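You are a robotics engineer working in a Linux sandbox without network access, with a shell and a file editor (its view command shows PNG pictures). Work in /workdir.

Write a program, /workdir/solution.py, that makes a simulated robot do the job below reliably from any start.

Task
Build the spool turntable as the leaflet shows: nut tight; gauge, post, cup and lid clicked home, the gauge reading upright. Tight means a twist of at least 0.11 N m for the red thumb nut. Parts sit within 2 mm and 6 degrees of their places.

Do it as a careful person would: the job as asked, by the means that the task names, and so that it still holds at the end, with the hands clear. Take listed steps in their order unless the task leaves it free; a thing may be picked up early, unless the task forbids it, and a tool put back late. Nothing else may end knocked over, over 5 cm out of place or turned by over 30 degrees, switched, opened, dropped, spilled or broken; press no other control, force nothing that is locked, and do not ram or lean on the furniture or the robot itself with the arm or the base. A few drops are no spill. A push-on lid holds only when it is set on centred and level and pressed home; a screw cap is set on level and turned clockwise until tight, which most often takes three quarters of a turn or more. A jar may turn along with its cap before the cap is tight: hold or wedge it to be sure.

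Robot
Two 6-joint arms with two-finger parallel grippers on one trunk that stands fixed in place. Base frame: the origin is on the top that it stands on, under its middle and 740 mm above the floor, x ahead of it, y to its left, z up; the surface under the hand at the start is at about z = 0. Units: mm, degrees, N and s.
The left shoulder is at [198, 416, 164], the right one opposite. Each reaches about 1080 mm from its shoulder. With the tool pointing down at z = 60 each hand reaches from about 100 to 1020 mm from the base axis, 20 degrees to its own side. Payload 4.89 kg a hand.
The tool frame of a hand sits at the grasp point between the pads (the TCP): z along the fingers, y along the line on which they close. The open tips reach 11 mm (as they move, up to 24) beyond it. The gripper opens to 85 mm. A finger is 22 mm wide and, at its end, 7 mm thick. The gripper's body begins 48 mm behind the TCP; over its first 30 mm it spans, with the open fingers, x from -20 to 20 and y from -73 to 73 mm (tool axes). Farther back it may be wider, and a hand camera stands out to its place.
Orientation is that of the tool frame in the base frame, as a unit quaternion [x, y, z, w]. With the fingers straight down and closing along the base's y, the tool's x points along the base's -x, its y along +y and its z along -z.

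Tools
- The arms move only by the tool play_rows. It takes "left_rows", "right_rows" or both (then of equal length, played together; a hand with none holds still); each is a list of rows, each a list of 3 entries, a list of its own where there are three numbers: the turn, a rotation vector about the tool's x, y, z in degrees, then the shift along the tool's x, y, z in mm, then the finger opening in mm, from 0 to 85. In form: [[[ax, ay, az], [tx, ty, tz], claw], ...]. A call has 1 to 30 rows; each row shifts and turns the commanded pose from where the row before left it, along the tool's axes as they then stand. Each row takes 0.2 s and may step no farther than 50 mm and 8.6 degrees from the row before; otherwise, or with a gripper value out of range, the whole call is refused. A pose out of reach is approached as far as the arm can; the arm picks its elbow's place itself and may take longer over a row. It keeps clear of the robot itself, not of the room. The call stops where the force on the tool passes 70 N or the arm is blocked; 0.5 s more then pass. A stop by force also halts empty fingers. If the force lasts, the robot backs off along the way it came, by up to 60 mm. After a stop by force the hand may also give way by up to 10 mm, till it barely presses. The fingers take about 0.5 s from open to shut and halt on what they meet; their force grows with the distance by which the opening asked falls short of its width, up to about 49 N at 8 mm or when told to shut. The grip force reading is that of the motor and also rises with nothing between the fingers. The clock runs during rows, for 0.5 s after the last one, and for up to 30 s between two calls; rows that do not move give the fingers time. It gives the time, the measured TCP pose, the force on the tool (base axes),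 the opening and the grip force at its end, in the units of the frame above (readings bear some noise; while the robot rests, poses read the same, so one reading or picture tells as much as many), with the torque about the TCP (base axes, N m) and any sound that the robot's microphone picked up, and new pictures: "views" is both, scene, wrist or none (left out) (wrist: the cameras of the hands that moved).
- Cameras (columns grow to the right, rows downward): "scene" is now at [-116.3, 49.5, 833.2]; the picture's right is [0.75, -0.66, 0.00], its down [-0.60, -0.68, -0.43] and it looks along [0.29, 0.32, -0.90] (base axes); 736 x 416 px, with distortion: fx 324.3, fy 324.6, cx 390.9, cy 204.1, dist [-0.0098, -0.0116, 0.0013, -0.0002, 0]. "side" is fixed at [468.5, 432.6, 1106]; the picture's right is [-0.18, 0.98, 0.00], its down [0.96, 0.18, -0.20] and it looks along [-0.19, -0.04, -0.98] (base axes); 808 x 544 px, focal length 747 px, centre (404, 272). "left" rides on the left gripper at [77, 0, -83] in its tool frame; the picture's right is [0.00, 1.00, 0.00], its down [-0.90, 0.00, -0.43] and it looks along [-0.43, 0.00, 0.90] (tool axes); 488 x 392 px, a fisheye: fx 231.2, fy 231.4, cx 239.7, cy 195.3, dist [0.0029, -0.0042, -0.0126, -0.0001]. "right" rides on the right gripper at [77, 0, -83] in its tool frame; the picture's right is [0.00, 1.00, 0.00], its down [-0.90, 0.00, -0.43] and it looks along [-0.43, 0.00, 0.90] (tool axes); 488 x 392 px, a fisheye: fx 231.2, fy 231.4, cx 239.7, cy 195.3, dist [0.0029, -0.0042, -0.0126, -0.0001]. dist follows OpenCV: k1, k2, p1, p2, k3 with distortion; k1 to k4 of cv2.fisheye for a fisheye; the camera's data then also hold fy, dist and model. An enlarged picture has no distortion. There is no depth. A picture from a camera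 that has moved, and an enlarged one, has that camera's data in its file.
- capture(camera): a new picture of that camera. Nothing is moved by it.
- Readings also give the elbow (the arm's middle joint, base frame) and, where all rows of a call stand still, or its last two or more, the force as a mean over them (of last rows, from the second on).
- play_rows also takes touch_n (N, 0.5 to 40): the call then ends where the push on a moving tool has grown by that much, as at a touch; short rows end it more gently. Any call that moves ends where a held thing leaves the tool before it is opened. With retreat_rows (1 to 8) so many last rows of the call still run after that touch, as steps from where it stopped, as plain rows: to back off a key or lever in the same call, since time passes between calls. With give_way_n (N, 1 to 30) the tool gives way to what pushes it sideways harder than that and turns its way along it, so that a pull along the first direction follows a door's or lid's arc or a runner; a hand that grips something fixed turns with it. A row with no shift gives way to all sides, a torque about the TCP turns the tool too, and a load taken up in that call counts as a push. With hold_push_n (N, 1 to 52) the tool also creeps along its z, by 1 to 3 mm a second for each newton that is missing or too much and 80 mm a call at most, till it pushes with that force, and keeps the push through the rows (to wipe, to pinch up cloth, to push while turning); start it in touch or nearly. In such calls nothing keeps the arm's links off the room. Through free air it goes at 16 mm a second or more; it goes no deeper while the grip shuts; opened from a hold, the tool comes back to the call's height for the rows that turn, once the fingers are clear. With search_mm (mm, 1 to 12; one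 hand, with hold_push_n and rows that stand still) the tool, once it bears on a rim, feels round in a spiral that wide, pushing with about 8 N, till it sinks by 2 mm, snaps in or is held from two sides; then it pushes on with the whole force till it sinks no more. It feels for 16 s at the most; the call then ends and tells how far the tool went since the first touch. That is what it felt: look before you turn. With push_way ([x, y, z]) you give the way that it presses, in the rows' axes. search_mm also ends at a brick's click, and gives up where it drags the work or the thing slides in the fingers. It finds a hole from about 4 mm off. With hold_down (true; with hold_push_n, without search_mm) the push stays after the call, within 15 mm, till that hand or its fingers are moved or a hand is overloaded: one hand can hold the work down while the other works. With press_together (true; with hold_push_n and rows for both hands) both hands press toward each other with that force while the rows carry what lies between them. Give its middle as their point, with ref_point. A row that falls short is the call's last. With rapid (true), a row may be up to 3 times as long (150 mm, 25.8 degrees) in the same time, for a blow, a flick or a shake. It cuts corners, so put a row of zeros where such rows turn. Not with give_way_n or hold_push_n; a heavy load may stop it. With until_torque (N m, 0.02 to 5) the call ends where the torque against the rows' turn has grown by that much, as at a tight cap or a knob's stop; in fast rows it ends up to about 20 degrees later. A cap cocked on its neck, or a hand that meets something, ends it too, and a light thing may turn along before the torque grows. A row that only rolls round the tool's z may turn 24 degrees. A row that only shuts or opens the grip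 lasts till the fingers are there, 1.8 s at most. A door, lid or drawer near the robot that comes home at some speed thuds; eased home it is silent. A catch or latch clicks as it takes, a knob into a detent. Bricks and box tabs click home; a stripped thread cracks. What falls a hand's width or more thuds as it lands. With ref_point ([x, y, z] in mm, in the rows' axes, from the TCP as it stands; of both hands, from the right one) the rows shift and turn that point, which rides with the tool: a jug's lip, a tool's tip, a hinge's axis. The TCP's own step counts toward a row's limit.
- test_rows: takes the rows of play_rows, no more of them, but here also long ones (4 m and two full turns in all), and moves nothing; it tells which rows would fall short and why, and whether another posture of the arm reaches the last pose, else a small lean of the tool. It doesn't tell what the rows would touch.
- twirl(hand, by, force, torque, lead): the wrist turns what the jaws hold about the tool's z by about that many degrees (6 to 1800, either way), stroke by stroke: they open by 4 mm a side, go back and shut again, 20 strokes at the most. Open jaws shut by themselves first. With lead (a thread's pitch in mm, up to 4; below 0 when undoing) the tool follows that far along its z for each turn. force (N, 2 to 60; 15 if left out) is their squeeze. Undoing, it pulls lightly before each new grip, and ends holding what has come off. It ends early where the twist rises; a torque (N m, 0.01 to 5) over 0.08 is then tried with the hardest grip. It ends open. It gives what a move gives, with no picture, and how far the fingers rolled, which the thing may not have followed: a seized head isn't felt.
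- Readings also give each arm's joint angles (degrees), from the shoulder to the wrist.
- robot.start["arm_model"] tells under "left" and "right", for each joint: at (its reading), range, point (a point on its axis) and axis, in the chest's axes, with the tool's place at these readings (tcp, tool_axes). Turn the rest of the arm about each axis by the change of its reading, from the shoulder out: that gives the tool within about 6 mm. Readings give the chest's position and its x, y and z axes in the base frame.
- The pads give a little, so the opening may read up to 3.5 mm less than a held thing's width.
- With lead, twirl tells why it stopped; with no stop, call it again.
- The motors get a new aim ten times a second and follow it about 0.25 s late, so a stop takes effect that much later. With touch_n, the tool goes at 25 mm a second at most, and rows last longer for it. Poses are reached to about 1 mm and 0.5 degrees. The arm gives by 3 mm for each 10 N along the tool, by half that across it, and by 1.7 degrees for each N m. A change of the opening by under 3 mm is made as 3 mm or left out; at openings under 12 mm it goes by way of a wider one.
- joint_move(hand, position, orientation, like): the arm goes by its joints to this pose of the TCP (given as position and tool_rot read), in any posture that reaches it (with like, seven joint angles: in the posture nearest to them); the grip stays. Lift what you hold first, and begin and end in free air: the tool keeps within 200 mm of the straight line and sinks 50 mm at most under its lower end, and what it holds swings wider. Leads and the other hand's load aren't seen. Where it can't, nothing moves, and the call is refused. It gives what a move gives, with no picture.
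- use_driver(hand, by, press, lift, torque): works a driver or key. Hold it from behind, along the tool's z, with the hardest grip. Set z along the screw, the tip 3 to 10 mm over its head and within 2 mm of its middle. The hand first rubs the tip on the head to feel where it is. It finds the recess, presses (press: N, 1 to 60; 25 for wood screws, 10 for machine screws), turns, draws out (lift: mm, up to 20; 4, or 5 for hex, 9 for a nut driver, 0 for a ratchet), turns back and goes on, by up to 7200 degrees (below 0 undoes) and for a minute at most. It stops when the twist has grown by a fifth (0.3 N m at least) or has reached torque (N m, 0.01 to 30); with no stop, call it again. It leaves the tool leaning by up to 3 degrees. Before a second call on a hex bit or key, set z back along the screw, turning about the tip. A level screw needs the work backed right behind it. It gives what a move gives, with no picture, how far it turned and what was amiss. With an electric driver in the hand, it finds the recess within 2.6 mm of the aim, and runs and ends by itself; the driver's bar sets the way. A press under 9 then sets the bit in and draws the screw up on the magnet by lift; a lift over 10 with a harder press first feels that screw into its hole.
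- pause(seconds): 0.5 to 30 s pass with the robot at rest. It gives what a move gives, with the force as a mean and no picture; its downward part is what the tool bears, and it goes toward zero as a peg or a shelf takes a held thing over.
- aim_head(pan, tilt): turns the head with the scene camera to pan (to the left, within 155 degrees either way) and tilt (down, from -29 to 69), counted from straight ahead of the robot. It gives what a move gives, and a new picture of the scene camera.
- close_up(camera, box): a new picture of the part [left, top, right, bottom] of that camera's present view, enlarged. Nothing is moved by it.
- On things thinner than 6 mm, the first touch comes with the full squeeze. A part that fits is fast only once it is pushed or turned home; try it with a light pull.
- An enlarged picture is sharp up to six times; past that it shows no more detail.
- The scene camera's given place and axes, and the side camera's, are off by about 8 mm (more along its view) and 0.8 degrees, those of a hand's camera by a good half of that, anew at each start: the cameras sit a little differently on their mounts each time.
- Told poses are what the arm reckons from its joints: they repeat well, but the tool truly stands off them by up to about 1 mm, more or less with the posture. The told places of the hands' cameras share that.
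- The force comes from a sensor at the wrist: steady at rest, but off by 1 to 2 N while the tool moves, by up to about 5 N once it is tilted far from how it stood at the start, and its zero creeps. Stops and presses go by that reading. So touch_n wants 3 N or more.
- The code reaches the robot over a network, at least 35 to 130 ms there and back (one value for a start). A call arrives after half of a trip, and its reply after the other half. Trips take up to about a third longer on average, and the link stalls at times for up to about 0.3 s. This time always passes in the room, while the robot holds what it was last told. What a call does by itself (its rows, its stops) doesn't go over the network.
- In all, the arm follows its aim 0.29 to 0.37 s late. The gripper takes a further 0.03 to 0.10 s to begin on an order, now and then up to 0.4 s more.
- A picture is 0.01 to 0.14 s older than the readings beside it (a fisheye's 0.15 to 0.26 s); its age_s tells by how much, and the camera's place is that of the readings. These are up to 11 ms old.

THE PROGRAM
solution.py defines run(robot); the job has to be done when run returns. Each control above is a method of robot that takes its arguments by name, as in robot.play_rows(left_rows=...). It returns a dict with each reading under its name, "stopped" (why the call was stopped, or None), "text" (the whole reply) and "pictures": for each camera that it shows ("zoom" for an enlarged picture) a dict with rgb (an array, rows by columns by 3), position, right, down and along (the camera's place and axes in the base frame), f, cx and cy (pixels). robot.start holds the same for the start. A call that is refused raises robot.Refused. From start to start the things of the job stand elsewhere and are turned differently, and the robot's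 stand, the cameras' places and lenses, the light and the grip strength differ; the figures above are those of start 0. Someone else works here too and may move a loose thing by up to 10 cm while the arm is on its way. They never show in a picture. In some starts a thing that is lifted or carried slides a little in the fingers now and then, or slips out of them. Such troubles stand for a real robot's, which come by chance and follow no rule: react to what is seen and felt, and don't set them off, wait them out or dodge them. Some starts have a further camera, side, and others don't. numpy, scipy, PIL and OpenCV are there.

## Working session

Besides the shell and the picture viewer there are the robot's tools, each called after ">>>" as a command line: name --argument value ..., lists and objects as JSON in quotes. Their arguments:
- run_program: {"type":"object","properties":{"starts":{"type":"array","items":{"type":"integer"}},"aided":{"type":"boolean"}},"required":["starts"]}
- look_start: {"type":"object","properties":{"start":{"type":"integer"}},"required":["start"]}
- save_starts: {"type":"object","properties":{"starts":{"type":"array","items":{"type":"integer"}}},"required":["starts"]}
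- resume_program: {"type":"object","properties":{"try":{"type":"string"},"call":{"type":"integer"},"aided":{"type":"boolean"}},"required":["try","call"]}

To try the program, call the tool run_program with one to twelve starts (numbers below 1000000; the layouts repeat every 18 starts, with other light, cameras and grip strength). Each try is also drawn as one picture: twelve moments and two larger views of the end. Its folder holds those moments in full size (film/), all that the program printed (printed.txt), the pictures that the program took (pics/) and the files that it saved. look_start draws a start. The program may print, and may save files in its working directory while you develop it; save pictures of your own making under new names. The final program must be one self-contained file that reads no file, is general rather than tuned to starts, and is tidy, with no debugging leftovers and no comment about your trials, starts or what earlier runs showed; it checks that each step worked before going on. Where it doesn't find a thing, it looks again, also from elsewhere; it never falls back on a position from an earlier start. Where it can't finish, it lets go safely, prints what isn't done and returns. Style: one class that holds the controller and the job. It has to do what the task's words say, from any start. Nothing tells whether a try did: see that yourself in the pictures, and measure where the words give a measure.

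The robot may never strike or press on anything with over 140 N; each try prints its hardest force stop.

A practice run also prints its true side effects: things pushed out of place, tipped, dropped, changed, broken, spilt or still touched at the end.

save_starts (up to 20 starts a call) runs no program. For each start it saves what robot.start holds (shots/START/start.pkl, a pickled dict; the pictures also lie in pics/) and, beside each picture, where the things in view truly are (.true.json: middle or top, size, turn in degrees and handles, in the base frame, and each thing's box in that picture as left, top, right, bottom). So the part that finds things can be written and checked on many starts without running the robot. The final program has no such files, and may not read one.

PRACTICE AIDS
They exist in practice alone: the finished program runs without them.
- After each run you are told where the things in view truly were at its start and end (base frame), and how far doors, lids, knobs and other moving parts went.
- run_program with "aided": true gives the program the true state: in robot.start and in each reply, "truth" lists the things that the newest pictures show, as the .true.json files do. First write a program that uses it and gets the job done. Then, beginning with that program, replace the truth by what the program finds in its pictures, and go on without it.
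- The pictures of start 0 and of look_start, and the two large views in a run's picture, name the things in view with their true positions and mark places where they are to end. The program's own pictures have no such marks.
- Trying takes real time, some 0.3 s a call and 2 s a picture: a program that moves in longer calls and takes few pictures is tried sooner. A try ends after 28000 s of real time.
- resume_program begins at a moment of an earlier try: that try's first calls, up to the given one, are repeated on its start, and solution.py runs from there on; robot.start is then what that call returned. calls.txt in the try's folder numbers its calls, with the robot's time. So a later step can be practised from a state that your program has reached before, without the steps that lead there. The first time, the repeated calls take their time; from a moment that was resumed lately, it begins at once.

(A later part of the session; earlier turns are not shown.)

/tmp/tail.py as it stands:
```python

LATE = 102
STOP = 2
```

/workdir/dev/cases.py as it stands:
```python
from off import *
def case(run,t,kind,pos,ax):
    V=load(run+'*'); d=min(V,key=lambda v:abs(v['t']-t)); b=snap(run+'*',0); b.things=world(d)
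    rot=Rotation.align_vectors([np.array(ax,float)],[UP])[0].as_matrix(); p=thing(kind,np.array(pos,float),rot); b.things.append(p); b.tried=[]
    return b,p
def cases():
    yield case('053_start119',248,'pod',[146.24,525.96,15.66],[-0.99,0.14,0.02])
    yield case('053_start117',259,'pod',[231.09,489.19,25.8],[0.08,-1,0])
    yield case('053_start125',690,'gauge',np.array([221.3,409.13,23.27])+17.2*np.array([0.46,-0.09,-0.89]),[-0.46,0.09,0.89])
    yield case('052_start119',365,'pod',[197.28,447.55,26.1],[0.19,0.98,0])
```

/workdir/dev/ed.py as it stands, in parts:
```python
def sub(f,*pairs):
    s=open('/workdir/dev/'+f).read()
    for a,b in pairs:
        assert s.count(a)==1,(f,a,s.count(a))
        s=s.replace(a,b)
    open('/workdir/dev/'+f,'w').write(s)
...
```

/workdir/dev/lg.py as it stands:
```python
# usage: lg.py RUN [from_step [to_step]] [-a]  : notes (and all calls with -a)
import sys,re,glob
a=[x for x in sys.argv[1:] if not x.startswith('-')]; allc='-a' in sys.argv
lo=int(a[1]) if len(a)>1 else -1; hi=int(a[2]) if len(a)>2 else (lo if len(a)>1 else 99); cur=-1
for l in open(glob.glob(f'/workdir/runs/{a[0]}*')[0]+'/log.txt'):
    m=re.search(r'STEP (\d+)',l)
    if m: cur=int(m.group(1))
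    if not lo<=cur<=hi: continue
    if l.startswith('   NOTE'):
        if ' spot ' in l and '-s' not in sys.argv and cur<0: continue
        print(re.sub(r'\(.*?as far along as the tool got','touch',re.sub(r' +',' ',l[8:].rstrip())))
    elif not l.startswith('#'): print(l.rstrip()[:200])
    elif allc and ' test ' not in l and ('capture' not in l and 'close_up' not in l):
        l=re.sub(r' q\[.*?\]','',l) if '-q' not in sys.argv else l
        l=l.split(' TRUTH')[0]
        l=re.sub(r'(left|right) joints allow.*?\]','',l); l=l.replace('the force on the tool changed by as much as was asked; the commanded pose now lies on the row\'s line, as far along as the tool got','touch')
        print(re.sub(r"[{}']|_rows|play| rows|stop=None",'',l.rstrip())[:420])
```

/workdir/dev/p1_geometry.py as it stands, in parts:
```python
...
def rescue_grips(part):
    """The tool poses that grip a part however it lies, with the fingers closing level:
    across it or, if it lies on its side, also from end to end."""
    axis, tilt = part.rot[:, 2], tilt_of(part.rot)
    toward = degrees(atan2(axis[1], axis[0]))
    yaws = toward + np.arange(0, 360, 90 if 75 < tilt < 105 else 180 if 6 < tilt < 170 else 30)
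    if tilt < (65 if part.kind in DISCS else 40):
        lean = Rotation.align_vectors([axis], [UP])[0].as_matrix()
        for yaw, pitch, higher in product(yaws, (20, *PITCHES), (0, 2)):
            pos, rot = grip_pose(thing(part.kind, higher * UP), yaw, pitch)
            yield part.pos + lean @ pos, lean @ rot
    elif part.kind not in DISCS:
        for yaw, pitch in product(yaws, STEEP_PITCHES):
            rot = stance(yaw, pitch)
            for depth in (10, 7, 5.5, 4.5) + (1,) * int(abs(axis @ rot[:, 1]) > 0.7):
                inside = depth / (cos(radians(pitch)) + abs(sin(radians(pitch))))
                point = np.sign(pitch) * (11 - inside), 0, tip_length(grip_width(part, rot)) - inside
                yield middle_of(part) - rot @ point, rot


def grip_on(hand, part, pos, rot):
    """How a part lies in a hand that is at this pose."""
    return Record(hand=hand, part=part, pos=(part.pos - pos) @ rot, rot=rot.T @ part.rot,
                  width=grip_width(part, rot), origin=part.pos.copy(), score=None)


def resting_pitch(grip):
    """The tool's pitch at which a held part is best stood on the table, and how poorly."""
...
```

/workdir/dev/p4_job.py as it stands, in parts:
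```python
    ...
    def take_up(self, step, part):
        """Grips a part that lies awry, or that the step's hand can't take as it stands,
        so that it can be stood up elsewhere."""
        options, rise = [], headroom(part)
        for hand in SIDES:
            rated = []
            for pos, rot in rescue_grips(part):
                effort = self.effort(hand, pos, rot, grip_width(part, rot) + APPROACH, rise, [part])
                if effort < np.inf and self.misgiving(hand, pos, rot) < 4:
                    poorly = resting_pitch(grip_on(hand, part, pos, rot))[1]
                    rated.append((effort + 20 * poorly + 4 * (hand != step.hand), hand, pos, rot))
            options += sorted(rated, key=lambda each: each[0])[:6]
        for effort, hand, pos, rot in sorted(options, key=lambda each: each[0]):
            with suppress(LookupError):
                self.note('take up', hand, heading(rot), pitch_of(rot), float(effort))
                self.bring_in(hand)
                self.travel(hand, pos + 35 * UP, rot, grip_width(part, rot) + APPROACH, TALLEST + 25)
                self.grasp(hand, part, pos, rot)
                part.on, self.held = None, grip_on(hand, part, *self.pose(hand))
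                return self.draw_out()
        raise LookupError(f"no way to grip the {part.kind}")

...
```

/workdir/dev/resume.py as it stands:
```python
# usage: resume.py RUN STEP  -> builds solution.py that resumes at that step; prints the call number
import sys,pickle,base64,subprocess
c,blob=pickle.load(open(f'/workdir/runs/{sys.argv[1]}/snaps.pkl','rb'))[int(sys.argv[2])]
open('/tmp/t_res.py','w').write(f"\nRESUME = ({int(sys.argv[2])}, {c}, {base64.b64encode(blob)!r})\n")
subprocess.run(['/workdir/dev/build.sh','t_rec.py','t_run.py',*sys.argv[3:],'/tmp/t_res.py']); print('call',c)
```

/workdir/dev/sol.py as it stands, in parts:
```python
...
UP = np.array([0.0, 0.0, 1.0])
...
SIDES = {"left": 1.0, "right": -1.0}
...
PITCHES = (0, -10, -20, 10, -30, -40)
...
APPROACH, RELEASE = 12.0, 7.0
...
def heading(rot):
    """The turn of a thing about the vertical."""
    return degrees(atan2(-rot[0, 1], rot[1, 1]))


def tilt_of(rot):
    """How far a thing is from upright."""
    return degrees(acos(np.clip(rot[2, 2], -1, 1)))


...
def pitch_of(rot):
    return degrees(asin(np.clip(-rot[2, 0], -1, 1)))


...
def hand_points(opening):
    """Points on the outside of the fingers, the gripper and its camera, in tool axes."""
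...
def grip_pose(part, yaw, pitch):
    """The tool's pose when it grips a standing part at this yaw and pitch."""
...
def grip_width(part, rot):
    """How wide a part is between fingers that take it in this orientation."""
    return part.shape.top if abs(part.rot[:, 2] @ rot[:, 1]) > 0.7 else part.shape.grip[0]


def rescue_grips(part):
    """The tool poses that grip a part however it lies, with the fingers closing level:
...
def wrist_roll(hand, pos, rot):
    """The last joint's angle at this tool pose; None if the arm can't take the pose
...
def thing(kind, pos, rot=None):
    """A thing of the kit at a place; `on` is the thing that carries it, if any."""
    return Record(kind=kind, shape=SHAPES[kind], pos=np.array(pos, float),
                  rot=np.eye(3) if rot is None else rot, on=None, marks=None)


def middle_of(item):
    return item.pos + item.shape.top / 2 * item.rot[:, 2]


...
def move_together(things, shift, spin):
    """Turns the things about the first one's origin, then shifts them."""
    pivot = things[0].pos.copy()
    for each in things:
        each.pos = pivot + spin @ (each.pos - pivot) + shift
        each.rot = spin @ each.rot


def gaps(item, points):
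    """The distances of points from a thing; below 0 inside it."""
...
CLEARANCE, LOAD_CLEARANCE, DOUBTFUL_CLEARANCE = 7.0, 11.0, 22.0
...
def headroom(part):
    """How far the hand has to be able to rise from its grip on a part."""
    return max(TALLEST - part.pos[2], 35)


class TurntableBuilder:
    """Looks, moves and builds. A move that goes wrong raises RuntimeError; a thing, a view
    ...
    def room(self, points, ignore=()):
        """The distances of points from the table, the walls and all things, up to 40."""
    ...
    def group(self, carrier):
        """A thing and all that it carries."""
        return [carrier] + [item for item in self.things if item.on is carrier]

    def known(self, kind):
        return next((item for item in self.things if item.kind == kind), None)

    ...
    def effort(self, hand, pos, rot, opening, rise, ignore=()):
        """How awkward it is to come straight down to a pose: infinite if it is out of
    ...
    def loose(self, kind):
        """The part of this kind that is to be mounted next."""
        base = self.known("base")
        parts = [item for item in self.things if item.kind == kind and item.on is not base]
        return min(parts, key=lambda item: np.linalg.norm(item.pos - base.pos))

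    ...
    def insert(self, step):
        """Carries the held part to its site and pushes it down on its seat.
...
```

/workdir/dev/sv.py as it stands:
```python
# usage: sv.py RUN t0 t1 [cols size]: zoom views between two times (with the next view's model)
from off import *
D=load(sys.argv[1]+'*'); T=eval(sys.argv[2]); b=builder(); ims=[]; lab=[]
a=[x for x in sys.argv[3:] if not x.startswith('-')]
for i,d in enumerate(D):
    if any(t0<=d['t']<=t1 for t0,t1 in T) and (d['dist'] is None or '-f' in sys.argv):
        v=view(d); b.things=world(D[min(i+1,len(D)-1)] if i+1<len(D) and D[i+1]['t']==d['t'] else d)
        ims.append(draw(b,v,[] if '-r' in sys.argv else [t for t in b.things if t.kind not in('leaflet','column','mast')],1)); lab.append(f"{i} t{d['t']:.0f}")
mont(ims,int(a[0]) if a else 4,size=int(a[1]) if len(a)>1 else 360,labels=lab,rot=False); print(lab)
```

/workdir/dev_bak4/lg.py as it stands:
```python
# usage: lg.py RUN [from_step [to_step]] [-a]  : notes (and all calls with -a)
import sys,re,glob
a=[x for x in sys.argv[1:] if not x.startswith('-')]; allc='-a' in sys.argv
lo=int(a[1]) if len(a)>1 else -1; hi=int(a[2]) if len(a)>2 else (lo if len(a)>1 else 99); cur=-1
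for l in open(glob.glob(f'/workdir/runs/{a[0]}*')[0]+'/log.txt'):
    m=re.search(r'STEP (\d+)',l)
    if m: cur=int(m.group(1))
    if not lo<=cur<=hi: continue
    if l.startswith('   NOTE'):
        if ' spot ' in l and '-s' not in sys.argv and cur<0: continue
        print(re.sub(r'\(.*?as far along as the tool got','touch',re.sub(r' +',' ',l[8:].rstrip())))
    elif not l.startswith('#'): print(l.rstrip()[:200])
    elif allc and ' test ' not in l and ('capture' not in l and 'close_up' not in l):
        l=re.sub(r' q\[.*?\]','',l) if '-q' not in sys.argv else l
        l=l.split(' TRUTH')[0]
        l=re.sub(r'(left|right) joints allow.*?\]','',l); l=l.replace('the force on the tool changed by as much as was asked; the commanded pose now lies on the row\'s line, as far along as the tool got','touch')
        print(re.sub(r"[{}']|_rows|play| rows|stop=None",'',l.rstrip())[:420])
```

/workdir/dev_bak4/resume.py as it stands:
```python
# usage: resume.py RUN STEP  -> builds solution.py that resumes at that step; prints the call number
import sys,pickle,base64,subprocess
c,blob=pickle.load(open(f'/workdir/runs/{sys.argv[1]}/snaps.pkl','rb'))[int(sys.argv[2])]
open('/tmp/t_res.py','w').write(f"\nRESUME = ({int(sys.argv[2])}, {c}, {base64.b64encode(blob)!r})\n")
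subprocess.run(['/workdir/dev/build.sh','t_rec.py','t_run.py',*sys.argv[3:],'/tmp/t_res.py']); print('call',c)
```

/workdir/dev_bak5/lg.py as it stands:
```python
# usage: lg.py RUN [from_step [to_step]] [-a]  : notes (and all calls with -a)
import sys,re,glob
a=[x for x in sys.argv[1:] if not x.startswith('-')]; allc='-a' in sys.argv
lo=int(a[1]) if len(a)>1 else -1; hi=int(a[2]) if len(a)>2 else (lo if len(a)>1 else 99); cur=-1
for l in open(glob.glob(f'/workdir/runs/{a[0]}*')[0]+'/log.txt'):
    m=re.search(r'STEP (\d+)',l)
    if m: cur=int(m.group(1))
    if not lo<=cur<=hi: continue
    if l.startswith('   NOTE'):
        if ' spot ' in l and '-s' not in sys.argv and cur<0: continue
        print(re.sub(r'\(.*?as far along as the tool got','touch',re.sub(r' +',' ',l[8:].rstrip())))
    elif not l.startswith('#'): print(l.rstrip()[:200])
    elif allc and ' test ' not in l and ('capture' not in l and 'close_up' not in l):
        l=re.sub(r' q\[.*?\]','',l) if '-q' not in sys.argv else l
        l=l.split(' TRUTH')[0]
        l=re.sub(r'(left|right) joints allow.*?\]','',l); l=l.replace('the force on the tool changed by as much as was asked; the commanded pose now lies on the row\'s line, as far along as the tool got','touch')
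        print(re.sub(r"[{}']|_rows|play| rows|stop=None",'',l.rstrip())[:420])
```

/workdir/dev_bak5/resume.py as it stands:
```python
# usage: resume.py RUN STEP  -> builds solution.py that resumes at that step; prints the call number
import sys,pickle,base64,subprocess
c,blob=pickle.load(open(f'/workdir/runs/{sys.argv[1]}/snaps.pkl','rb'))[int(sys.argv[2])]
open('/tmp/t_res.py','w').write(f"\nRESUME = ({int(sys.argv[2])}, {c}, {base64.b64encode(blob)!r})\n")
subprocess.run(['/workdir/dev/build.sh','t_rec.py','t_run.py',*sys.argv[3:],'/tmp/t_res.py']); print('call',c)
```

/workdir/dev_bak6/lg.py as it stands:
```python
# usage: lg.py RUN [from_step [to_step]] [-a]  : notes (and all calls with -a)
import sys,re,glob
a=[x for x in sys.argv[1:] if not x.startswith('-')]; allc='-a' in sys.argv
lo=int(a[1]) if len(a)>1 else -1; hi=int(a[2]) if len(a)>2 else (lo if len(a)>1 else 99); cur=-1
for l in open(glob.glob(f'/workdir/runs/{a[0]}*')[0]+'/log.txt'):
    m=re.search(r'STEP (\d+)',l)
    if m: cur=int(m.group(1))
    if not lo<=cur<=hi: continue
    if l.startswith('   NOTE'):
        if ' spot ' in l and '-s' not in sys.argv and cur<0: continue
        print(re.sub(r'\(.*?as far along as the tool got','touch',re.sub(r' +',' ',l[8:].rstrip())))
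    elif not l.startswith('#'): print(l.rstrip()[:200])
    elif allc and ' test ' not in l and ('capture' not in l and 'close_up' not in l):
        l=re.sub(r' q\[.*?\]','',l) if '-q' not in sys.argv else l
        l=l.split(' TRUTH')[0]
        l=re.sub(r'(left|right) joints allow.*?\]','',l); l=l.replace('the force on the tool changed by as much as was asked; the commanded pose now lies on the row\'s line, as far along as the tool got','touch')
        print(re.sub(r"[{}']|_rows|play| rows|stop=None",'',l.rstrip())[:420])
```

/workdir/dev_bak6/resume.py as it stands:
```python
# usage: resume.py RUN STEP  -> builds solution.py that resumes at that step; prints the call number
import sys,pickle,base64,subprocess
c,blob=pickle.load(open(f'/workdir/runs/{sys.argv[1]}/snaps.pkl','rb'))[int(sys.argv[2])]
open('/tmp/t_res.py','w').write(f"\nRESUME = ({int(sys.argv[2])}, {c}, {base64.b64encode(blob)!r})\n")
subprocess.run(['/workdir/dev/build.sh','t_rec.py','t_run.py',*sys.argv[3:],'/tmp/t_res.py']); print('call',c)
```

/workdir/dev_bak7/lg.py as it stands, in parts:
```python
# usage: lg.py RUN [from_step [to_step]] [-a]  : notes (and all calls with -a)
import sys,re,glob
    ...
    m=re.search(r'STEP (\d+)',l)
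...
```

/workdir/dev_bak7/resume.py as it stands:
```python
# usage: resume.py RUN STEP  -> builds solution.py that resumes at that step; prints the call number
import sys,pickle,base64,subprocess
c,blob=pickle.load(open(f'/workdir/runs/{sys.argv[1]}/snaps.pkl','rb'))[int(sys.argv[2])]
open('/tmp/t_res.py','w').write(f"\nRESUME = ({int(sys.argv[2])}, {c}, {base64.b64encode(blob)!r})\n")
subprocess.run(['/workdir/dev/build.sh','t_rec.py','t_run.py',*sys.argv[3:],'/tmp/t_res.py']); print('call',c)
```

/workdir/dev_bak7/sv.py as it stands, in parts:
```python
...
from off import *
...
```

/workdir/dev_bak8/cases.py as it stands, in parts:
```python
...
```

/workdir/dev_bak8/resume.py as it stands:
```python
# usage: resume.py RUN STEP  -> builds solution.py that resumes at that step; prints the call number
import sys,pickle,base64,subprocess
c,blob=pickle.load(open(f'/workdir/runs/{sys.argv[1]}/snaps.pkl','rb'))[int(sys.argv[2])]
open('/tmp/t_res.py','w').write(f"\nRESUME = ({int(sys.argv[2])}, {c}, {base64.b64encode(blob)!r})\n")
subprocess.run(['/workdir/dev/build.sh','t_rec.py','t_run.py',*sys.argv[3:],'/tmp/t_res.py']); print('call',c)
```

```bash
cd /workdir/dev; python3 lg.py 057_start120 11 | cut -c1-170 | head -36; echo; python3 lg.py 057_start119 11 11 | cut -c1-170 | head -60
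```

```text
#746 1416s STEP 11 platter
#761 1452s base 0.65 [-0.03 -1.82 -0. ] [269.75 454.24 0. ] -70.07
#761 1452s shift base [ 8. -48. 0.] right (105, 10) 3.08
#764 1456s base 0.63 [0.33 0.16 0.09] [269.62 454.6 0. ] -70.01
#767 1464s base 0.62 [ 0.45 -1.3 -0.08] [270.99 454.5 0. ] -70.11
#771 1471s grip stud 9.9 42.2 [-0.6 -1.3 1.4] [-0.07 -0.42 0.74]
#772 1474s shifted None [-0.5 7.3 1.4]
#777 1483s base 0.64 [ 0.2 -0.13 0.02] [278.09 408.27 0. ] -69.84
#777 1483s plan platter (75, 0) 4.86
#781 1492s sight platter 0.84 True [0.65 2.17 0. ] -0.0
#785 1498s grip platter 50.8 42.4 [ 0.5 -1. 1. ] [-0.43 0.02 -0.57]
#786 1498s sight platter 0.85 True [-0.56 -0.03 0. ] -0.0
#787 1498s marks 459 0.92
#791 1520s in hand 0.81 0.8 [ 0.1 -0. -0.08] -0.09 50.8
#792 1520s base 0.65 [0.37 0.36 0. ] [277.8 408.69 0. ] -69.8
#793 1520s support 0.82 [-0.25 0.38 0. ] [278.1 409.01 0. ] -69.8
#796 1524s in hand 0.83 0.83 [ 0.17 -0. -0.15] -0.23 50.8
#798 1528s TROUBLE the platter slipped INJECTED 10 mm aside
 at mount_next:2044 > insert:1802 > come_down:2190 RuntimeError
#804 1535s base 0.67 [ 0.16 -0.46 0.02] [278.15 408.53 0. ] -69.85
#807 1540s outlook right -40
#807 1540s stranger [228.57 418.39 30.5 ] 0.23
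#807 1540s stranger [251.57 472.05 30.5 ] 0.21
#813 1550s made out platter 0.73 [251.68 442.5 46.69] [-0.55 0.31 0.77] [(0.73, 40), (0.24, 20), (0.21, 40), (0.2, 20), (0.18, 30)]
#819 1567s made out platter 0.73 [251.67 442.72 46.82] [-0.55 0.31 0.77] [(0.73, 40), (0.72, 40), (0.33, 40), (0.3, 30), (0.23, 20)]
#819 1567s shift base [ 5.18 -19.32 0. ] left (0, -40) inf
#819 1567s TROUBLE the base is out of reach
 at mount_next:2028 > recover:2002 > open_up:1967 > slide:1713 LookupError
#822 1580s base 0.65 [ 0.32 -0.21 0.03] [277.96 408.2 0. ] -69.85
#825 1584s outlook right -40
#825 1584s stranger [231.38 413.01 30.5 ] 0.21
#825 1584s stranger [262.05 470.51 30.5 ] 0.21
#831 1594s made out platter 0.73 [251.32 442.47 46.42] [-0.55 0.31 0.77] [(0.73, 40), (0.22, 40), (0.15, 50), (0.15, 30), (0.15, 20)]
#837 1610s made out platter 0.73 [251.54 442.57 46.73] [-0.55 0.31 0.77] [(0.73, 40), (0.72, 40), (0.31, 30), (0.25, 20), (0.24, 20)]
#837 1610s shift base [ 5.18 -19.32 0. ] left (0, -40) inf
#837 1610s TROUBLE the base is out of reach

#650 1185s STEP 11 platter
#665 1221s base 0.6 [0.75 1.13 0.07] [249.65 423.5 0. ] -95.84
#665 1221s shift base [ 16. -16. 0.] right (75, 10) 2.74
#668 1224s base 0.6 [0. 0.12 0. ] [249.66 423.62 0. ] -95.88
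#671 1229s base 0.54 [-0.12 -0.83 0.03] [250.5 423.53 0. ] -95.92
#675 1236s grip stud 10.0 45.4 [-4.6 1.5 2.3] [0.21 0.49 1.24]
#676 1238s shifted None [-7.3 5.7 1.9]
#681 1246s base 0.61 [ 0.87 -0.28 0.08] [265.14 409.08 0. ] -96.23
#681 1246s plan platter (90, 0) 4.97
#685 1256s sight platter 0.78 True [-0.11 0.39 0. ] -0.0
#689 1263s grip platter 50.9 45.3 [-1.6 0.7 0.8] [1.27 0.79 0.13]
#690 1263s sight platter 0.79 True [ 1.52 -0.06 0. ] -0.0
#691 1263s marks 384 0.87
#695 1285s in hand 0.92 0.92 [ 0.1 0. -0.02] -0.13 50.9
#696 1285s base 0.59 [ 0.22 0.84 -0.01] [265.01 409.94 0. ] -96.16
#697 1285s support 0.73 [-0.11 0.09 -0. ] [265.13 410.02 0. ] -96.16
#701 1290s in hand 0.9 0.9 [ 0.19 -0. -0.3 ] -0.02 50.9
#703 1293s TROUBLE the platter slipped INJECTED 10 mm aside
 at mount_next:2044 > insert:1802 > come_down:2190 RuntimeError
#709 1300s base 0.58 [ 0.02 -0.36 0. ] [265.26 409.68 0. ] -96.33
#712 1303s outlook right -40
#712 1303s stranger [211.13 431.56 21.5 ] 0.77
#712 1303s stranger [226.47 487.16 21.5 ] 0.24
#712 1303s stranger [209.22 374.04 21.5 ] 0.23
#718 1312s made out platter 0.14 [260.45 420.66 53.84] [-0.01 0.31 0.95] [(0.14, 20), (0.09, 40), (0.09, 30), (0.07, 50), (0.07, 30)]
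#724 1331s made out platter 0.08 [258.87 430.22 22.16] [ 0.01 -0.02 1. ] [(0.14, 50), (0.13, 20), (0.12, 70), (0.12, 40), (0.12, 10)]
#730 1352s made out platter 0.75 [216.6 433.17 25.93] [-0.47 -0.01 0.88] [(0.75, 30), (0.74, 30), (0.47, 20), (0.45, 20), (0.4, 20)]
#730 1352s shift base [40. 0. 0.] right (0, 0) 37.86
#733 1365s base 0.58 [ 0.33 -0.11 0.03] [265.01 409.44 0. ] -96.53
#736 1369s base 0.56 [0.15 0.29 0. ] [264.86 409.72 0. ] -96.29
#738 1373s TROUBLE the fingers met something on their way to the stud
 at mount_next:2028 > recover:2002 > open_up:1967 > slide:1720 > grasp:1676 RuntimeError
#744 1380s base 0.54 [ 0.02 -0.45 0. ] [265.17 409.4 0. ] -96.26
#747 1383s outlook right -40
#747 1383s stranger [213.24 431.72 21.5 ] 0.76
#747 1383s stranger [217.08 489.24 21.5 ] 0.24
#747 1383s stranger [197.9 376.11 21.5 ] 0.24
#753 1394s made out platter 0.75 [216.26 433.23 25.34] [-0.46 -0.01 0.89] [(0.75, 30), (0.74, 30), (0.46, 20), (0.45, 20), (0.24, 10)]
#753 1394s shift base [40. 0. 0.] right (0, 0) 30.61
#756 1406s base 0.54 [0.29 0.02 0.02] [264.96 409.2 0. ] -96.17
#759 1411s base 0.56 [ 0.25 0.44 -0. ] [264.71 409.64 0. ] -96.38
#761 1415s TROUBLE the fingers met something on their way to the stud
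 at mount_next:2028 > recover:2002 > open_up:1967 > slide:1720 > grasp:1676 RuntimeError
#767 1422s base 0.58 [-0.27 -0.67 -0.02] [265.38 409.37 0. ] -96.22
#770 1426s outlook right -40
#770 1426s stranger [203.29 433.69 21.5 ] 0.82
#770 1426s stranger [187.97 489.39 9.5 ] 0.23
#770 1426s stranger [187.97 377.94 9.5 ] 0.22
#776 1436s made out platter 0.76 [208.82 433.24 20.86] [-0.37 0.04 0.93] [(0.76, 20), (0.75, 20), (0.5, 20), (0.36, 10), (0.34, 20)]
#776 1436s shift base [40. 0. 0.] left (0, -30) 7.65
#791 1479s base 0.5 [ 0.31 -1.39 0.08] [264.99 408. 0. ] -96.22
#794 1483s base 0.5 [-0.4 0.29 -0.23] [265.45 408.28 0. ] -96.19
#798 1490s grip stud 10.0 45.4 [1.2 2.9 0.7] [-0.53 0.66 -0.18]
#799 1493s shifted None [-10.2 1.1 2.6]
#819 1535s base 0.61 [-2.2 1.59 -0.21] [298.37 408.6 0. ] -103.17
#822 1541s outlook right -40
#822 1541s stranger [210.4 445.44 9.5 ] 0.9
#822 1541s stranger [152.76 447.36 9.5 ] 0.24
#822 1541s stranger [260.16 416.73 30.5 ] 0.21
#829 1553s made out platter 0.15 [223.06 432.25 36.08] [-0.29 -0.02 0.96] [(0.15, 20), (0.13, 50), (0.13, 10), (0.11, 30), (0.1, 40)]
```

```bash
cd /workdir/dev; python3 lg.py 057_start125 15 15 | cut -c1-170 | head -70; python3 sv.py 057_start120 "[(1540,1570)]" 3 400
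```

```text
#1087 2241s STEP 15 felt
#1087 2241s plan felt (45, 0) 4.05
#1090 2246s sight felt 0.62 True [-0. 2.26 0. ] -0.0
#1094 2253s grip felt 19.6 4.2 [ 0.3 -0.1 0.2] [0.72 0.72 0.15]
#1095 2253s sight felt 0.35 True [ 0.73 -0.52 0. ] -0.0
#1096 2253s marks 286 0.66
#1099 2260s in hand 1.01 1.01 [ 0.07 0. -0.07] -0.06 19.6
#1100 2260s base 0.59 [0.01 0.2 0. ] [336.73 401.37 0. ] -106.92
#1101 2260s support 0.74 [-0.29 0.11 0. ] [353.25 313.59 50. ] -106.92
#1104 2264s in hand 0.99 0.99 [ 0.13 0. -0.14] -0.08 19.6
#1106 2267s TROUBLE the felt slipped INJECTED 14 mm aside
 at mount_next:2044 > insert:1802 > come_down:2190 RuntimeError
#1112 2275s base 0.55 [-0.36 -0.9 -0.02] [336.84 402.34 0. ] -106.77
#1115 2281s outlook right -40
#1115 2281s stranger [353.31 352. 21. ] 1.0
#1115 2281s stranger [355.23 369.3 21. ] 0.36
#1121 2290s made out felt 0.0 [358. 317. 56.79] [-0.35 -0.28 0.9 ] [(0.0, 140), (0.0, 130), (0.0, 120), (0.0, 110), (0.0, 100)]
#1127 2309s made out felt 0.0 [355.64 312.39 44.96] [-0.04 0.07 1. ] [(0.03, 50), (0.02, 30), (0.01, 80), (0.01, 50), (0.01, 30)]
#1133 2325s made out felt 0.66 [352.68 355.73 12.11] [-0. -0.01 1. ] [(0.66, 0), (0.42, 20), (0.36, 20), (0.33, 130), (0.33, 20)]
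#1133 2325s plan felt (90, 0) 5.97
#1136 2336s base 0.54 [-0.14 -0.03 -0.01] [336.74 402.43 0. ] -106.76
#1138 2336s placed 0.68 True [-0.2 0.62 -0.35] 0.0
#1138 2336s plan felt (90, 0) 5.92
#1141 2343s sight felt 0.32 False [-0.41 0.19 0. ] -0.0
#1141 2343s TROUBLE the felt is not where it was
 at mount_next:2043 > pick:1756 LookupError
#1147 2351s base 0.54 [0.14 0.1 0.01] [336.81 402.27 0. ] -106.84
#1150 2357s outlook right -40
#1150 2357s stranger [353.43 351.3 21. ] 1.0
#1150 2357s stranger [351.51 368.6 21. ] 0.32
#1156 2367s made out felt 0.65 [352.6 355.4 12.49] [ 0. -0. 1.] [(0.65, 0), (0.38, 20), (0.38, 10), (0.35, 20), (0.29, 120)]
#1156 2367s plan felt (90, 0) 5.8
#1159 2378s base 0.54 [0.13 0.08 0.01] [336.89 402.13 0. ] -106.8
#1161 2378s placed 0.68 True [-0.28 0.6 -0.58] 0.0
#1161 2378s plan felt (90, 0) 5.88
#1164 2384s sight felt 0.35 False [-0.14 0.43 0. ] -0.0
#1164 2384s TROUBLE the felt is not where it was
 at mount_next:2043 > pick:1756 LookupError
#1170 2393s base 0.54 [-0.09 -0.01 -0.01] [336.82 402.19 0. ] -106.79
#1173 2398s outlook right -40
#1173 2398s stranger [351.47 352.86 21. ] 1.0
#1173 2398s stranger [363. 366.32 21. ] 0.25
#1179 2408s made out felt 0.65 [352.46 355.37 12.7 ] [-0. 0. 1.] [(0.65, 0), (0.64, 0), (0.42, 10), (0.37, 10), (0.35, 20)]
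#1179 2408s plan felt (90, 0) 5.87
#1182 2419s base 0.54 [-0.08 -0.33 -0. ] [336.91 402.52 0. ] -106.81
#1184 2419s placed 0.67 True [-0.3 0.64 -0.62] 0.0
#1184 2419s plan felt (90, 0) 5.67
#1187 2426s sight felt 0.31 False [0.28 0.36 0. ] -0.0
#1187 2426s TROUBLE the felt is not where it was
 at mount_next:2043 > pick:1756 LookupError
#1193 2434s base 0.53 [-0.05 0.29 -0.01] [336.72 402.29 0. ] -106.8
#1196 2440s outlook right -40
#1196 2440s stranger [351.27 352.98 21. ] 1.0
#1196 2440s stranger [362.81 366.43 21. ] 0.26
#1202 2450s made out felt 0.64 [352.57 355.6 12.49] [-0. -0. 1.] [(0.64, 0), (0.63, 0), (0.42, 10), (0.35, 140), (0.34, 20)]
#1202 2450s take up right 90.0 0.0 3.98
#1208 2467s grip felt 20.0 2.6 [ 0.1 -0.3 0.3] [-0.62 0.08 1.35]
#1213 2484s put down [339.43 180.33 35.23] 0.0 [ 0.57 -0.33 -0.08]
#1220 2496s base 0.54 [0.17 0.08 0.01] [336.83 402.13 0. ] -106.75
#1224 2504s outlook right -40
#1224 2504s stranger [341.54 177.39 9. ] 1.0
#1230 2513s made out felt 0.64 [340.39 179.86 0.09] [-0.01 -0. 1. ] [(0.64, 0), (0.35, 20), (0.3, 20), (0.27, 30), (0.23, 100)]
#1230 2513s plan felt (60, 0) 4.08
#1234 2528s base 0.54 [-0.16 -0.12 -0.01] [336.74 402.32 0. ] -106.8
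#1236 2528s placed 0.68 True [-0.24 0.64 -0.42] 0.0
#1236 2528s plan felt (60, 0) 4.08
#1240 2538s sight felt 0.59 True [-0.16 0.02 0. ] -0.0
#1244 2544s grip felt 20.3 1.8 [ 0.2 -0.1 0. ] [-0.1 -0.11 -0.55]
#1245 2544s sight felt 0.35 True [ 0.61 -0.24 0. ] -0.0
#1246 2544s marks 446 0.65
['205 t1544', '206 t1550', '207 t1561', '208 t1567']
```

View /tmp/a.png

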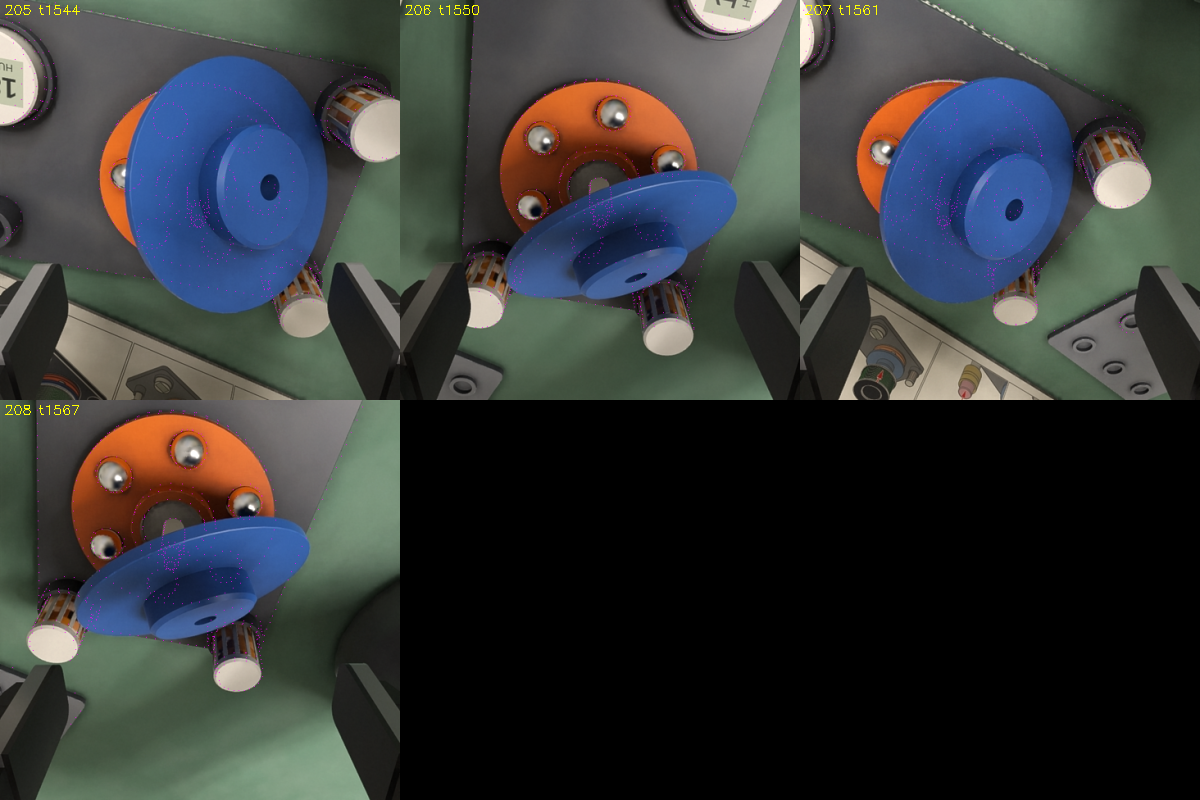

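```bash
cd /workdir/dev; cat >> cases.py <<'EOF'
def discs():
    yield case('057_start120',1567,'platter',[251.67,442.72,46.82],[-0.55,0.31,0.77])
    yield case('057_start119',1352,'platter',[216.6,433.17,25.93],[-0.47,-0.01,0.88])
    yield case('057_start119',1436,'platter',[208.82,433.24,20.86],[-0.37,0.04,0.93])
EOF
cat > /tmp/o6.py <<'EOF'
import sys; sys.path.insert(0,'/workdir/dev')
from cases import *
for b,p in discs():
    b.things=[t for t in b.things if t.kind!='platter' or t is p]
    print('=====',p.kind,middle_of(p),'base',b.known('base').pos,[t.kind for t in b.things].count('platter'))
    for hand in SIDES:
        for pos,rot in list(rescue_grips(p))[::2]:
            r=[wrist_roll(hand,pos+h*UP,rot) is not None for h in (0,headroom(p))]
            pts=hand_points(grip_width(p,rot)+APPROACH); rooms=b.room(pts@rot.T+[[pos],[pos+9*UP]],[p]); m=(rooms-CLEARANCE*(pts[:,2]<-32))
            k=m[0].argmin(); w=pts[k]@rot.T+pos
            if r[0] or abs(pitch_of(rot))<25: print(hand,(round(heading(rot)),round(pitch_of(rot))),np.array(r,int),'room',m.min(1).round(1),pts[k],min((t for t in b.things if t is not p),key=lambda t:gaps(t,w)).kind)
EOF
python3 /tmp/o6.py
```

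```text
===== platter [246.42 445.68  54.17] base [278.15 408.53   0.  ] 1
left (151, -19) [0 0] room [22.9 27.1] [-11.   -31.4   18.06] ball
left (-29, 19) [0 0] room [19.6 19.6] [  99.  -22. -105.] column
left (-29, 9) [0 0] room [22.5 22.5] [  99.  -22. -105.] column
left (-29, -1) [0 0] room [25.2 29.1] [-11.    31.4   18.06] ball
right (151, -19) [0 0] room [22.9 27.1] [-11.   -31.4   18.06] ball
right (-29, 19) [0 0] room [19.6 19.6] [  99.  -22. -105.] column
right (-29, 9) [0 0] room [22.5 22.5] [  99.  -22. -105.] column
right (-29, -1) [0 0] room [25.2 29.1] [-11.    31.4   18.06] ball
===== platter [212.12 433.07  34.31] base [265.26 409.68   0.  ] 1
left (-179, -8) [0 0] room [6.7 6.7] [ -46.    0. -150.] column
left (-179, -18) [0 0] room [-17.8 -17.8] [ -46.    0. -150.] column
left (1, 18) [0 0] room [-54.8 -54.8] [  99.   -7. -105.] column
left (1, 8) [0 0] room [-39.9 -39.9] [  99.   -7. -105.] column
left (1, -2) [0 0] room [-22.6 -22.6] [ 99.  -7. -61.] column
left (1, -12) [0 0] room [-7.9 -7.9] [ 99.  -7. -61.] column
right (-179, -8) [0 0] room [6.7 6.7] [ -46.    0. -150.] column
right (-179, -18) [0 0] room [-17.8 -17.8] [ -46.    0. -150.] column
right (1, 18) [0 0] room [-54.8 -54.8] [  99.   -7. -105.] column
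right (1, 8) [0 0] room [-39.9 -39.9] [  99.   -7. -105.] column
right (1, -2) [0 0] room [-22.6 -22.6] [ 99.  -7. -61.] column
right (1, -12) [0 0] room [-7.9 -7.9] [ 99.  -7. -61.] column
===== platter [205.31 433.62  29.68] base [265.38 409.37   0.  ] 1
left (174, -2) [0 0] room [14.9 19.6] [ 11.   -31.4   18.06] cage
left (174, -22) [0 0] room [-29.8 -29.8] [ -41.44   19.96 -150.  ] column
left (174, -12) [0 0] room [-6.3 -6.3] [ -41.44   19.96 -150.  ] column
left (-6, 22) [0 0] room [-64. -64.] [  99.  -22. -105.] column
left (-6, 12) [0 0] room [-52.8 -52.8] [  99.  -22. -105.] column
left (-6, 2) [0 0] room [-36. -36.] [  99.  -22. -105.] column
left (-6, -8) [0 0] room [-21.6 -21.6] [ 99. -22. -61.] column
left (-6, -18) [0 0] room [-5.3 -5.3] [ 99. -22. -61.] column
right (174, -2) [0 0] room [14.9 19.6] [ 11.   -31.4   18.06] cage
right (174, -22) [0 0] room [-29.8 -29.8] [ -41.44   19.96 -150.  ] column
right (174, -12) [0 0] room [-6.3 -6.3] [ -41.44   19.96 -150.  ] column
right (-6, 22) [0 0] room [-64. -64.] [  99.  -22. -105.] column
right (-6, 12) [0 0] room [-52.8 -52.8] [  99.  -22. -105.] column
right (-6, 2) [0 0] room [-36. -36.] [  99.  -22. -105.] column
right (-6, -8) [0 0] room [-21.6 -21.6] [ 99. -22. -61.] column
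right (-6, -18) [0 0] room [-5.3 -5.3] [ 99. -22. -61.] column
```

```bash
cd /workdir/dev; cat > /tmp/o7.py <<'EOF'
import sys; sys.path.insert(0,'/workdir/dev')
from cases import *
for b,p in list(discs())+[list(cases())[2]]:
    b.things=[t for t in b.things if t.kind!=p.kind or t is p]
    print('=====',p.kind,middle_of(p),'tilt',tilt_of(p.rot))
    axis=p.rot[:,2]; toward=degrees(atan2(axis[1],axis[0])); lean = Rotation.align_vectors([axis], [UP])[0].as_matrix()
    for hand in SIDES:
        out=[]
        for off,pitch in product(range(0,360,15),(40,30,20,*PITCHES)):
            pos,rot=grip_pose(thing(p.kind,0*UP),toward+off,pitch); pos,rot=p.pos+lean@pos,lean@rot
            e=b.effort(hand,pos,rot,grip_width(p,rot)+APPROACH,headroom(p),[p])
            if e<np.inf: out.append((off,pitch,round(degrees(asin(rot[2,1]))),round(e,1)))
        print(hand,len(out),sorted(out,key=lambda o:abs(o[2]))[:12])
EOF
python3 /tmp/o7.py
```

```text
===== platter [246.42 445.68  54.17] tilt 39.349428443734986
left 0 []
right 2 [(165, -40, 9, 3.3), (345, 40, -9, 2.9)]
===== platter [212.12 433.07  34.31] tilt 28.111658129754055
left 0 []
right 6 [(0, 40, 0, 6.1), (345, 40, -7, 4.0), (345, 30, -7, 3.3), (330, 40, -14, 4.0), (330, 30, -14, 3.3), (315, 40, -19, 4.0)]
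===== platter [205.31 433.62  29.68] tilt 21.809687967453517
left 0 []
right 7 [(0, 40, 0, 4.4), (0, 30, 0, 5.7), (345, 40, -6, 4.3), (345, 30, -6, 3.6), (330, 40, -11, 4.2), (330, 30, -11, 5.6), (315, 40, -15, 6.3)]
===== gauge [225.28 408.35  15.57] tilt 27.773693176472822
left 0 []
right 9 [(0, 40, 0, 4.0), (0, 30, 0, 3.3), (15, 40, 7, 6.1), (345, 40, -7, 3.9), (345, 30, -7, 3.2), (345, 20, -7, 3.4), (330, 40, -13, 3.8), (330, 30, -13, 3.2), (315, 40, -19, 3.9)]
```

```bash
cd /workdir/dev; cat > /tmp/e3.py <<'EOF'
import sys; sys.path.insert(0,'/workdir/dev')
from ed import *
sub('p1_geometry.py',('''with the fingers closing level:
''','''with the fingers closing nearly level:
'''),('''        for yaw, pitch, higher in product(yaws, (20, *PITCHES), (0, 2)):
            pos, rot = grip_pose(thing(part.kind, higher * UP), yaw, pitch)
''','''        leeways, pitches = ((0, -15, 15), (40, 30, 20)) if tilt > 6 else ((0,), (20,))
        for yaw, leeway, pitch, higher in product(yaws, leeways, pitches + PITCHES, (0, 2)):
            pos, rot = grip_pose(thing(part.kind, higher * UP), yaw + leeway, pitch)
'''))
sub('p4_job.py',('''resting_pitch(grip_on(hand, part, pos, rot))[1]
''','''resting_pitch(grip_on(hand, part, pos, rot))[1] + abs(rot[2, 1]) / 2
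'''))
EOF
python3 /tmp/e3.py; ./build.sh t_rec.py t_run.py; cat > /tmp/o8.py <<'EOF'
import sys; sys.path.insert(0,'/workdir/dev')
from cases import *
for b,p in list(discs())+list(cases()):
    if p.kind!='pod': b.things=[t for t in b.things if t.kind!=p.kind or t is p]
    b.note=lambda *w: print(p.kind,*w); b.bring_in=lambda h:None; b.travel=lambda *a,**k:None; b.grasp=lambda *a:None; b.draw_out=lambda:None
    t=time.time()
    try: b.take_up(b.steps[11 if p.kind=='platter' else 2 if p.kind=='gauge' else 0],p)
    except LookupError as e: print(e)
    print(round(time.time()-t,1))
EOF
python3 /tmp/o8.py; printf '\nLATE = 801\nSTOP = 13\n' > /tmp/tail.py; python3 resume.py 057_start120 11 /tmp/tail.py;  sed -n '796,805p' ../runs/057_start120/calls.txt
```

```text
platter take up right -41.11341508387917 -1.5990181266933754 6.980756311749261
0.0
platter take up right 167.92161482806333 2.6856486972791553 5.982486129408159
0.1
platter take up right 159.85991819010667 8.825459160923776 6.058140846030032
0.1
pod take up left 81.95093829832547 -49.999999999999986 35.70680600432903
0.1
pod take up right -85.42607874009916 -44.99999999999999 29.185227246802796
0.2
gauge take up right 168.92979742206063 2.2263068235271444 4.7539006675532285
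0.1
pod take up left 79.02775976218835 -59.99999999999997 9.504815333654712
0.4
call 746
796 1524.1 s close_up
797 1525.9 s play_rows
798 1527.6 s play_rows
799 1529.1 s play_rows
800 1529.1 s test_rows
801 1531.0 s play_rows
802 1531.1 s test_rows
803 1534.6 s play_rows
804 1534.7 s capture
805 1534.9 s test_rows
```

```bash
cd /workdir/dev; cat > /tmp/tail.py <<'EOF'

LATE = 799
STOP = 13
_ready = TurntableBuilder.get_ready
def get_ready(self, steps):
    TurntableBuilder.get_ready = _ready
    base = self.known('base')
    move_together(self.group(base), np.array([278.15, 408.5, 0]) - base.pos, np.eye(3))
    self.loose('platter').pos = np.array([262., 438., 70.])
    raise RuntimeError('resumed after the drop')
TurntableBuilder.get_ready = get_ready
EOF
python3 resume.py 057_start120 11 /tmp/tail.py
```

```text
call 746
```

>>> resume_program --try "057_start120" --call 799 --aided true

```text
start 120: the program ran to its end; ended at 2005 s after 174 calls; force stops 0; side effects: none; picture: runs/058_start120/film.png
truly, at the start (base frame, mm): turntable base middle [249.0, 432.0, 31.0], turned -69.0 degrees; race disc middle [156.0, 640.0, 7.0], turned -72.0 degrees; ball cage middle [146.0, 778.0, 7.0], turned -101.0 degrees; spool platter middle [97.0, 222.0, 10.0], turned -86.0 degrees; sample spool middle [367.0, 107.0, 22.0], turned -79.0 degrees; steel ball middle [272.0, 717.0, 13.0], turned -90.0 degrees; steel ball middle [271.0, 671.0, 13.0], turned -90.0 degrees; steel ball middle [271.0, 625.0, 13.0], turned -90.0 degrees; steel ball middle [318.0, 717.0, 13.0], turned -90.0 degrees; steel ball middle [317.0, 671.0, 13.0], turned -90.0 degrees; steel ball middle [317.0, 625.0, 13.0], turned -90.0 degrees; felt plug middle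 [265.0, 197.0, 9.0], turned -112.0 degrees; desiccant pod middle [258.0, 818.0, 20.0], turned -85.0 degrees; desiccant pod middle [386.0, 763.0, 20.0], turned -67.0 degrees; red thumb nut middle [86.0, 120.0, 7.0], turned -102.0 degrees; wiper post middle [234.0, 272.0, 24.0], turned -85.0 degrees
truly, at the end (base frame, mm): turntable base middle [279.0, 410.0, 31.0], turned -70.0 degrees; race disc middle [270.0, 433.0, 19.0], turned -157.0 degrees; ball cage middle [271.0, 433.0, 22.0], turned 170.0 degrees; spool platter middle [247.0, 446.0, 54.0], turned -148.0 degrees; sample spool middle [367.0, 107.0, 22.0], turned -79.0 degrees; steel ball middle [236.0, 438.0, 23.0], turned -160.0 degrees; steel ball middle [294.0, 460.0, 23.0], turned -119.0 degrees; steel ball middle [283.0, 398.0, 23.0], turned 138.0 degrees; steel ball middle [247.0, 405.0, 23.0], turned -138.0 degrees; steel ball middle [259.0, 467.0, 23.0], turned -69.0 degrees; steel ball middle [306.0, 426.0, 23.0], turned -148.0 degrees; felt plug middle [265.0, 197.0, 9.0], turned -112.0 degrees; desiccant pod middle [295.0, 512.0, 32.0], turned 133.0 degrees; desiccant pod middle [201.0, 478.0, 32.0], turned -116.0 degrees; red thumb nut middle [86.0, 120.0, 7.0], turned -102.0 degrees; wiper post middle [234.0, 272.0, 24.0], turned -85.0 degrees
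Stopped: the base is out of reach.
Not mounted: platter, nut, post, cup, felt, lid, spool.
troubles: ['1529s resumed after the drop', '1566s the base is out of reach', '1616s the base is out of reach', '1666s the base is out of reach', '1718s the base is out of reach', '1768s the base is out of reach', '1820s the base is out of reach', '1869s the base is out of reach', '1922s the base is out of reach', '1972s the base is out of reach', '1972s the base is out of reach'] cpu 216
```

```bash
cd /workdir/dev; python3 lg.py 058_start120 -a | cut -c1-200 | head -40
```

```text
#799 1529s STEP 11 platter
#799 1529s TROUBLE resumed after the drop
 at mount_next:2043 > get_ready:2183 RuntimeError
#800 1530.6  right: 3, claw 72.7 -> [263.9, 440.2, 100.4] F[0.4, -1.1, 0.5] T[0.17, 0.06, -0.01] w72.8 g0.1 
#802 1532.5  right: 6, claw 72.7 -> [264.2, 440.4, 124.8] F[0.3, -0.6, 0.9] T[0.1, 0.04, -0.02] w72.8 g0.0 
#804 1536.0  right: 13, claw 85.0 -> [287.6, 412.5, 149.3] F[0.4, -0.7, 0.6] T[0.11, 0.05, -0.02] w85.2 g0.1 
#805 1536s base 0.66 [0.03 0.03 0. ] [278.11 408.51 0. ] -69.87
#807 1539.2  right: 11, claw 85.0 -> [287.8, 432.0, 147.6] F[0.0, -1.0, 0.8] T[0.15, -0.02, -0.01] w85.2 g0.0 
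#808 1539s outlook right -40
#808 1539s stranger [264.41 472.78 30.5 ] 0.22
#808 1539s stranger [228. 426.78 30.5 ] 0.21
#810 1543.3  right: 13, claw 85.0 -> [270.2, 431.6, 115.9] F[0.5, -1.1, 0.4] T[0.16, 0.07, -0.01] w85.2 g0.2 
#813 1548.8  right: 23, claw 85.0 -> [270.3, 431.5, 115.2] F[0.2, -1.2, 0.8] T[0.18, 0.02, -0.01] w85.2 g0.1 
#814 1549s made out platter 0.73 [251.28 442.55 46.39] [-0.55 0.31 0.77] [(0.73, 40), (0.24, 40), (0.15, 30), (0.14, 50), (0.14, 30)]
#816 1560.3  right: 15, claw 85.0 -> [238.4, 436.0, 127.4] F[0.2, -1.2, 0.7] T[0.17, 0.05, 0.0] w85.2 g0.0 
#819 1565.8  right: 23, claw 85.0 -> [253.7, 435.1, 127.8] F[-0.1, -0.9, 0.4] T[0.13, -0.04, -0.03] w85.2 g0.0 
#820 1566s made out platter 0.72 [251.57 442.39 47.05] [-0.55 0.31 0.77] [(0.72, 40), (0.38, 30), (0.36, 40), (0.29, 30), (0.22, 30)]
#820 1566s take up right -41.13 -1.45 6.98
#820 1566s take up right -41.13 -1.45 6.98
#820 1566s take up right 138.87 1.45 9.34
#820 1566s take up right 138.87 1.45 9.34
#820 1566s shift base [ 5.18 -19.32 0. ] left (0, -40) inf
#820 1566s TROUBLE the base is out of reach
 at mount_next:2029 > recover:2003 > open_up:1968 > slide:1714 LookupError
#822 1585.5  right: 18, claw 85.0 -> [287.4, 412.3, 149.3] F[0.5, -1.0, 0.4] T[0.14, 0.07, -0.02] w85.2 g0.0 
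#823 1586s base 0.65 [0.07 0.05 0.01] [278.02 408.52 0. ] -69.86
#825 1589.2  right: 14, claw 85.0 -> [271.3, 424.7, 148.2] F[0.3, -0.9, 0.6] T[0.13, 0.01, -0.02] w85.2 g0.1 
#826 1589s outlook right -40
#826 1589s stranger [231.28 412.66 30.5 ] 0.22
#826 1589s stranger [261.95 474. 30.5 ] 0.21
#828 1593.7  right: 15, claw 85.0 -> [269.8, 431.8, 115.6] F[0.5, -1.1, 0.7] T[0.19, 0.08, 0.0] w85.2 g0.0 
#831 1599.1  right: 23, claw 85.0 -> [269.8, 432.0, 115.7] F[0.4, -1.0, 0.6] T[0.16, 0.06, -0.02] w85.2 g0.0 
#832 1599s made out platter 0.73 [251.23 442.71 46.7 ] [-0.55 0.31 0.77] [(0.73, 40), (0.3, 30), (0.22, 40), (0.18, 30), (0.15, 30)]
#834 1611.0  right: 16, claw 85.0 -> [238.3, 435.1, 128.2] F[0.2, -1.2, 0.2] T[0.17, 0.05, 0.01] w85.2 g0.0 
#837 1616.4  right: 23, claw 85.0 -> [254.2, 434.6, 128.4] F[-0.1, -1.2, 0.4] T[0.17, -0.02, -0.02] w85.2 g0.1 
#838 1616s made out platter 0.73 [251.65 442.52 46.82] [-0.55 0.31 0.77] [(0.73, 40), (0.25, 40), (0.23, 30), (0.23, 20), (0.23, 10)]
#838 1616s take up right -41.22 -1.59 6.98
#838 1616s take up right -41.22 -1.59 6.98
#838 1616s take up right 138.78 1.59 9.34
#838 1616s take up right 138.78 1.59 9.34
```

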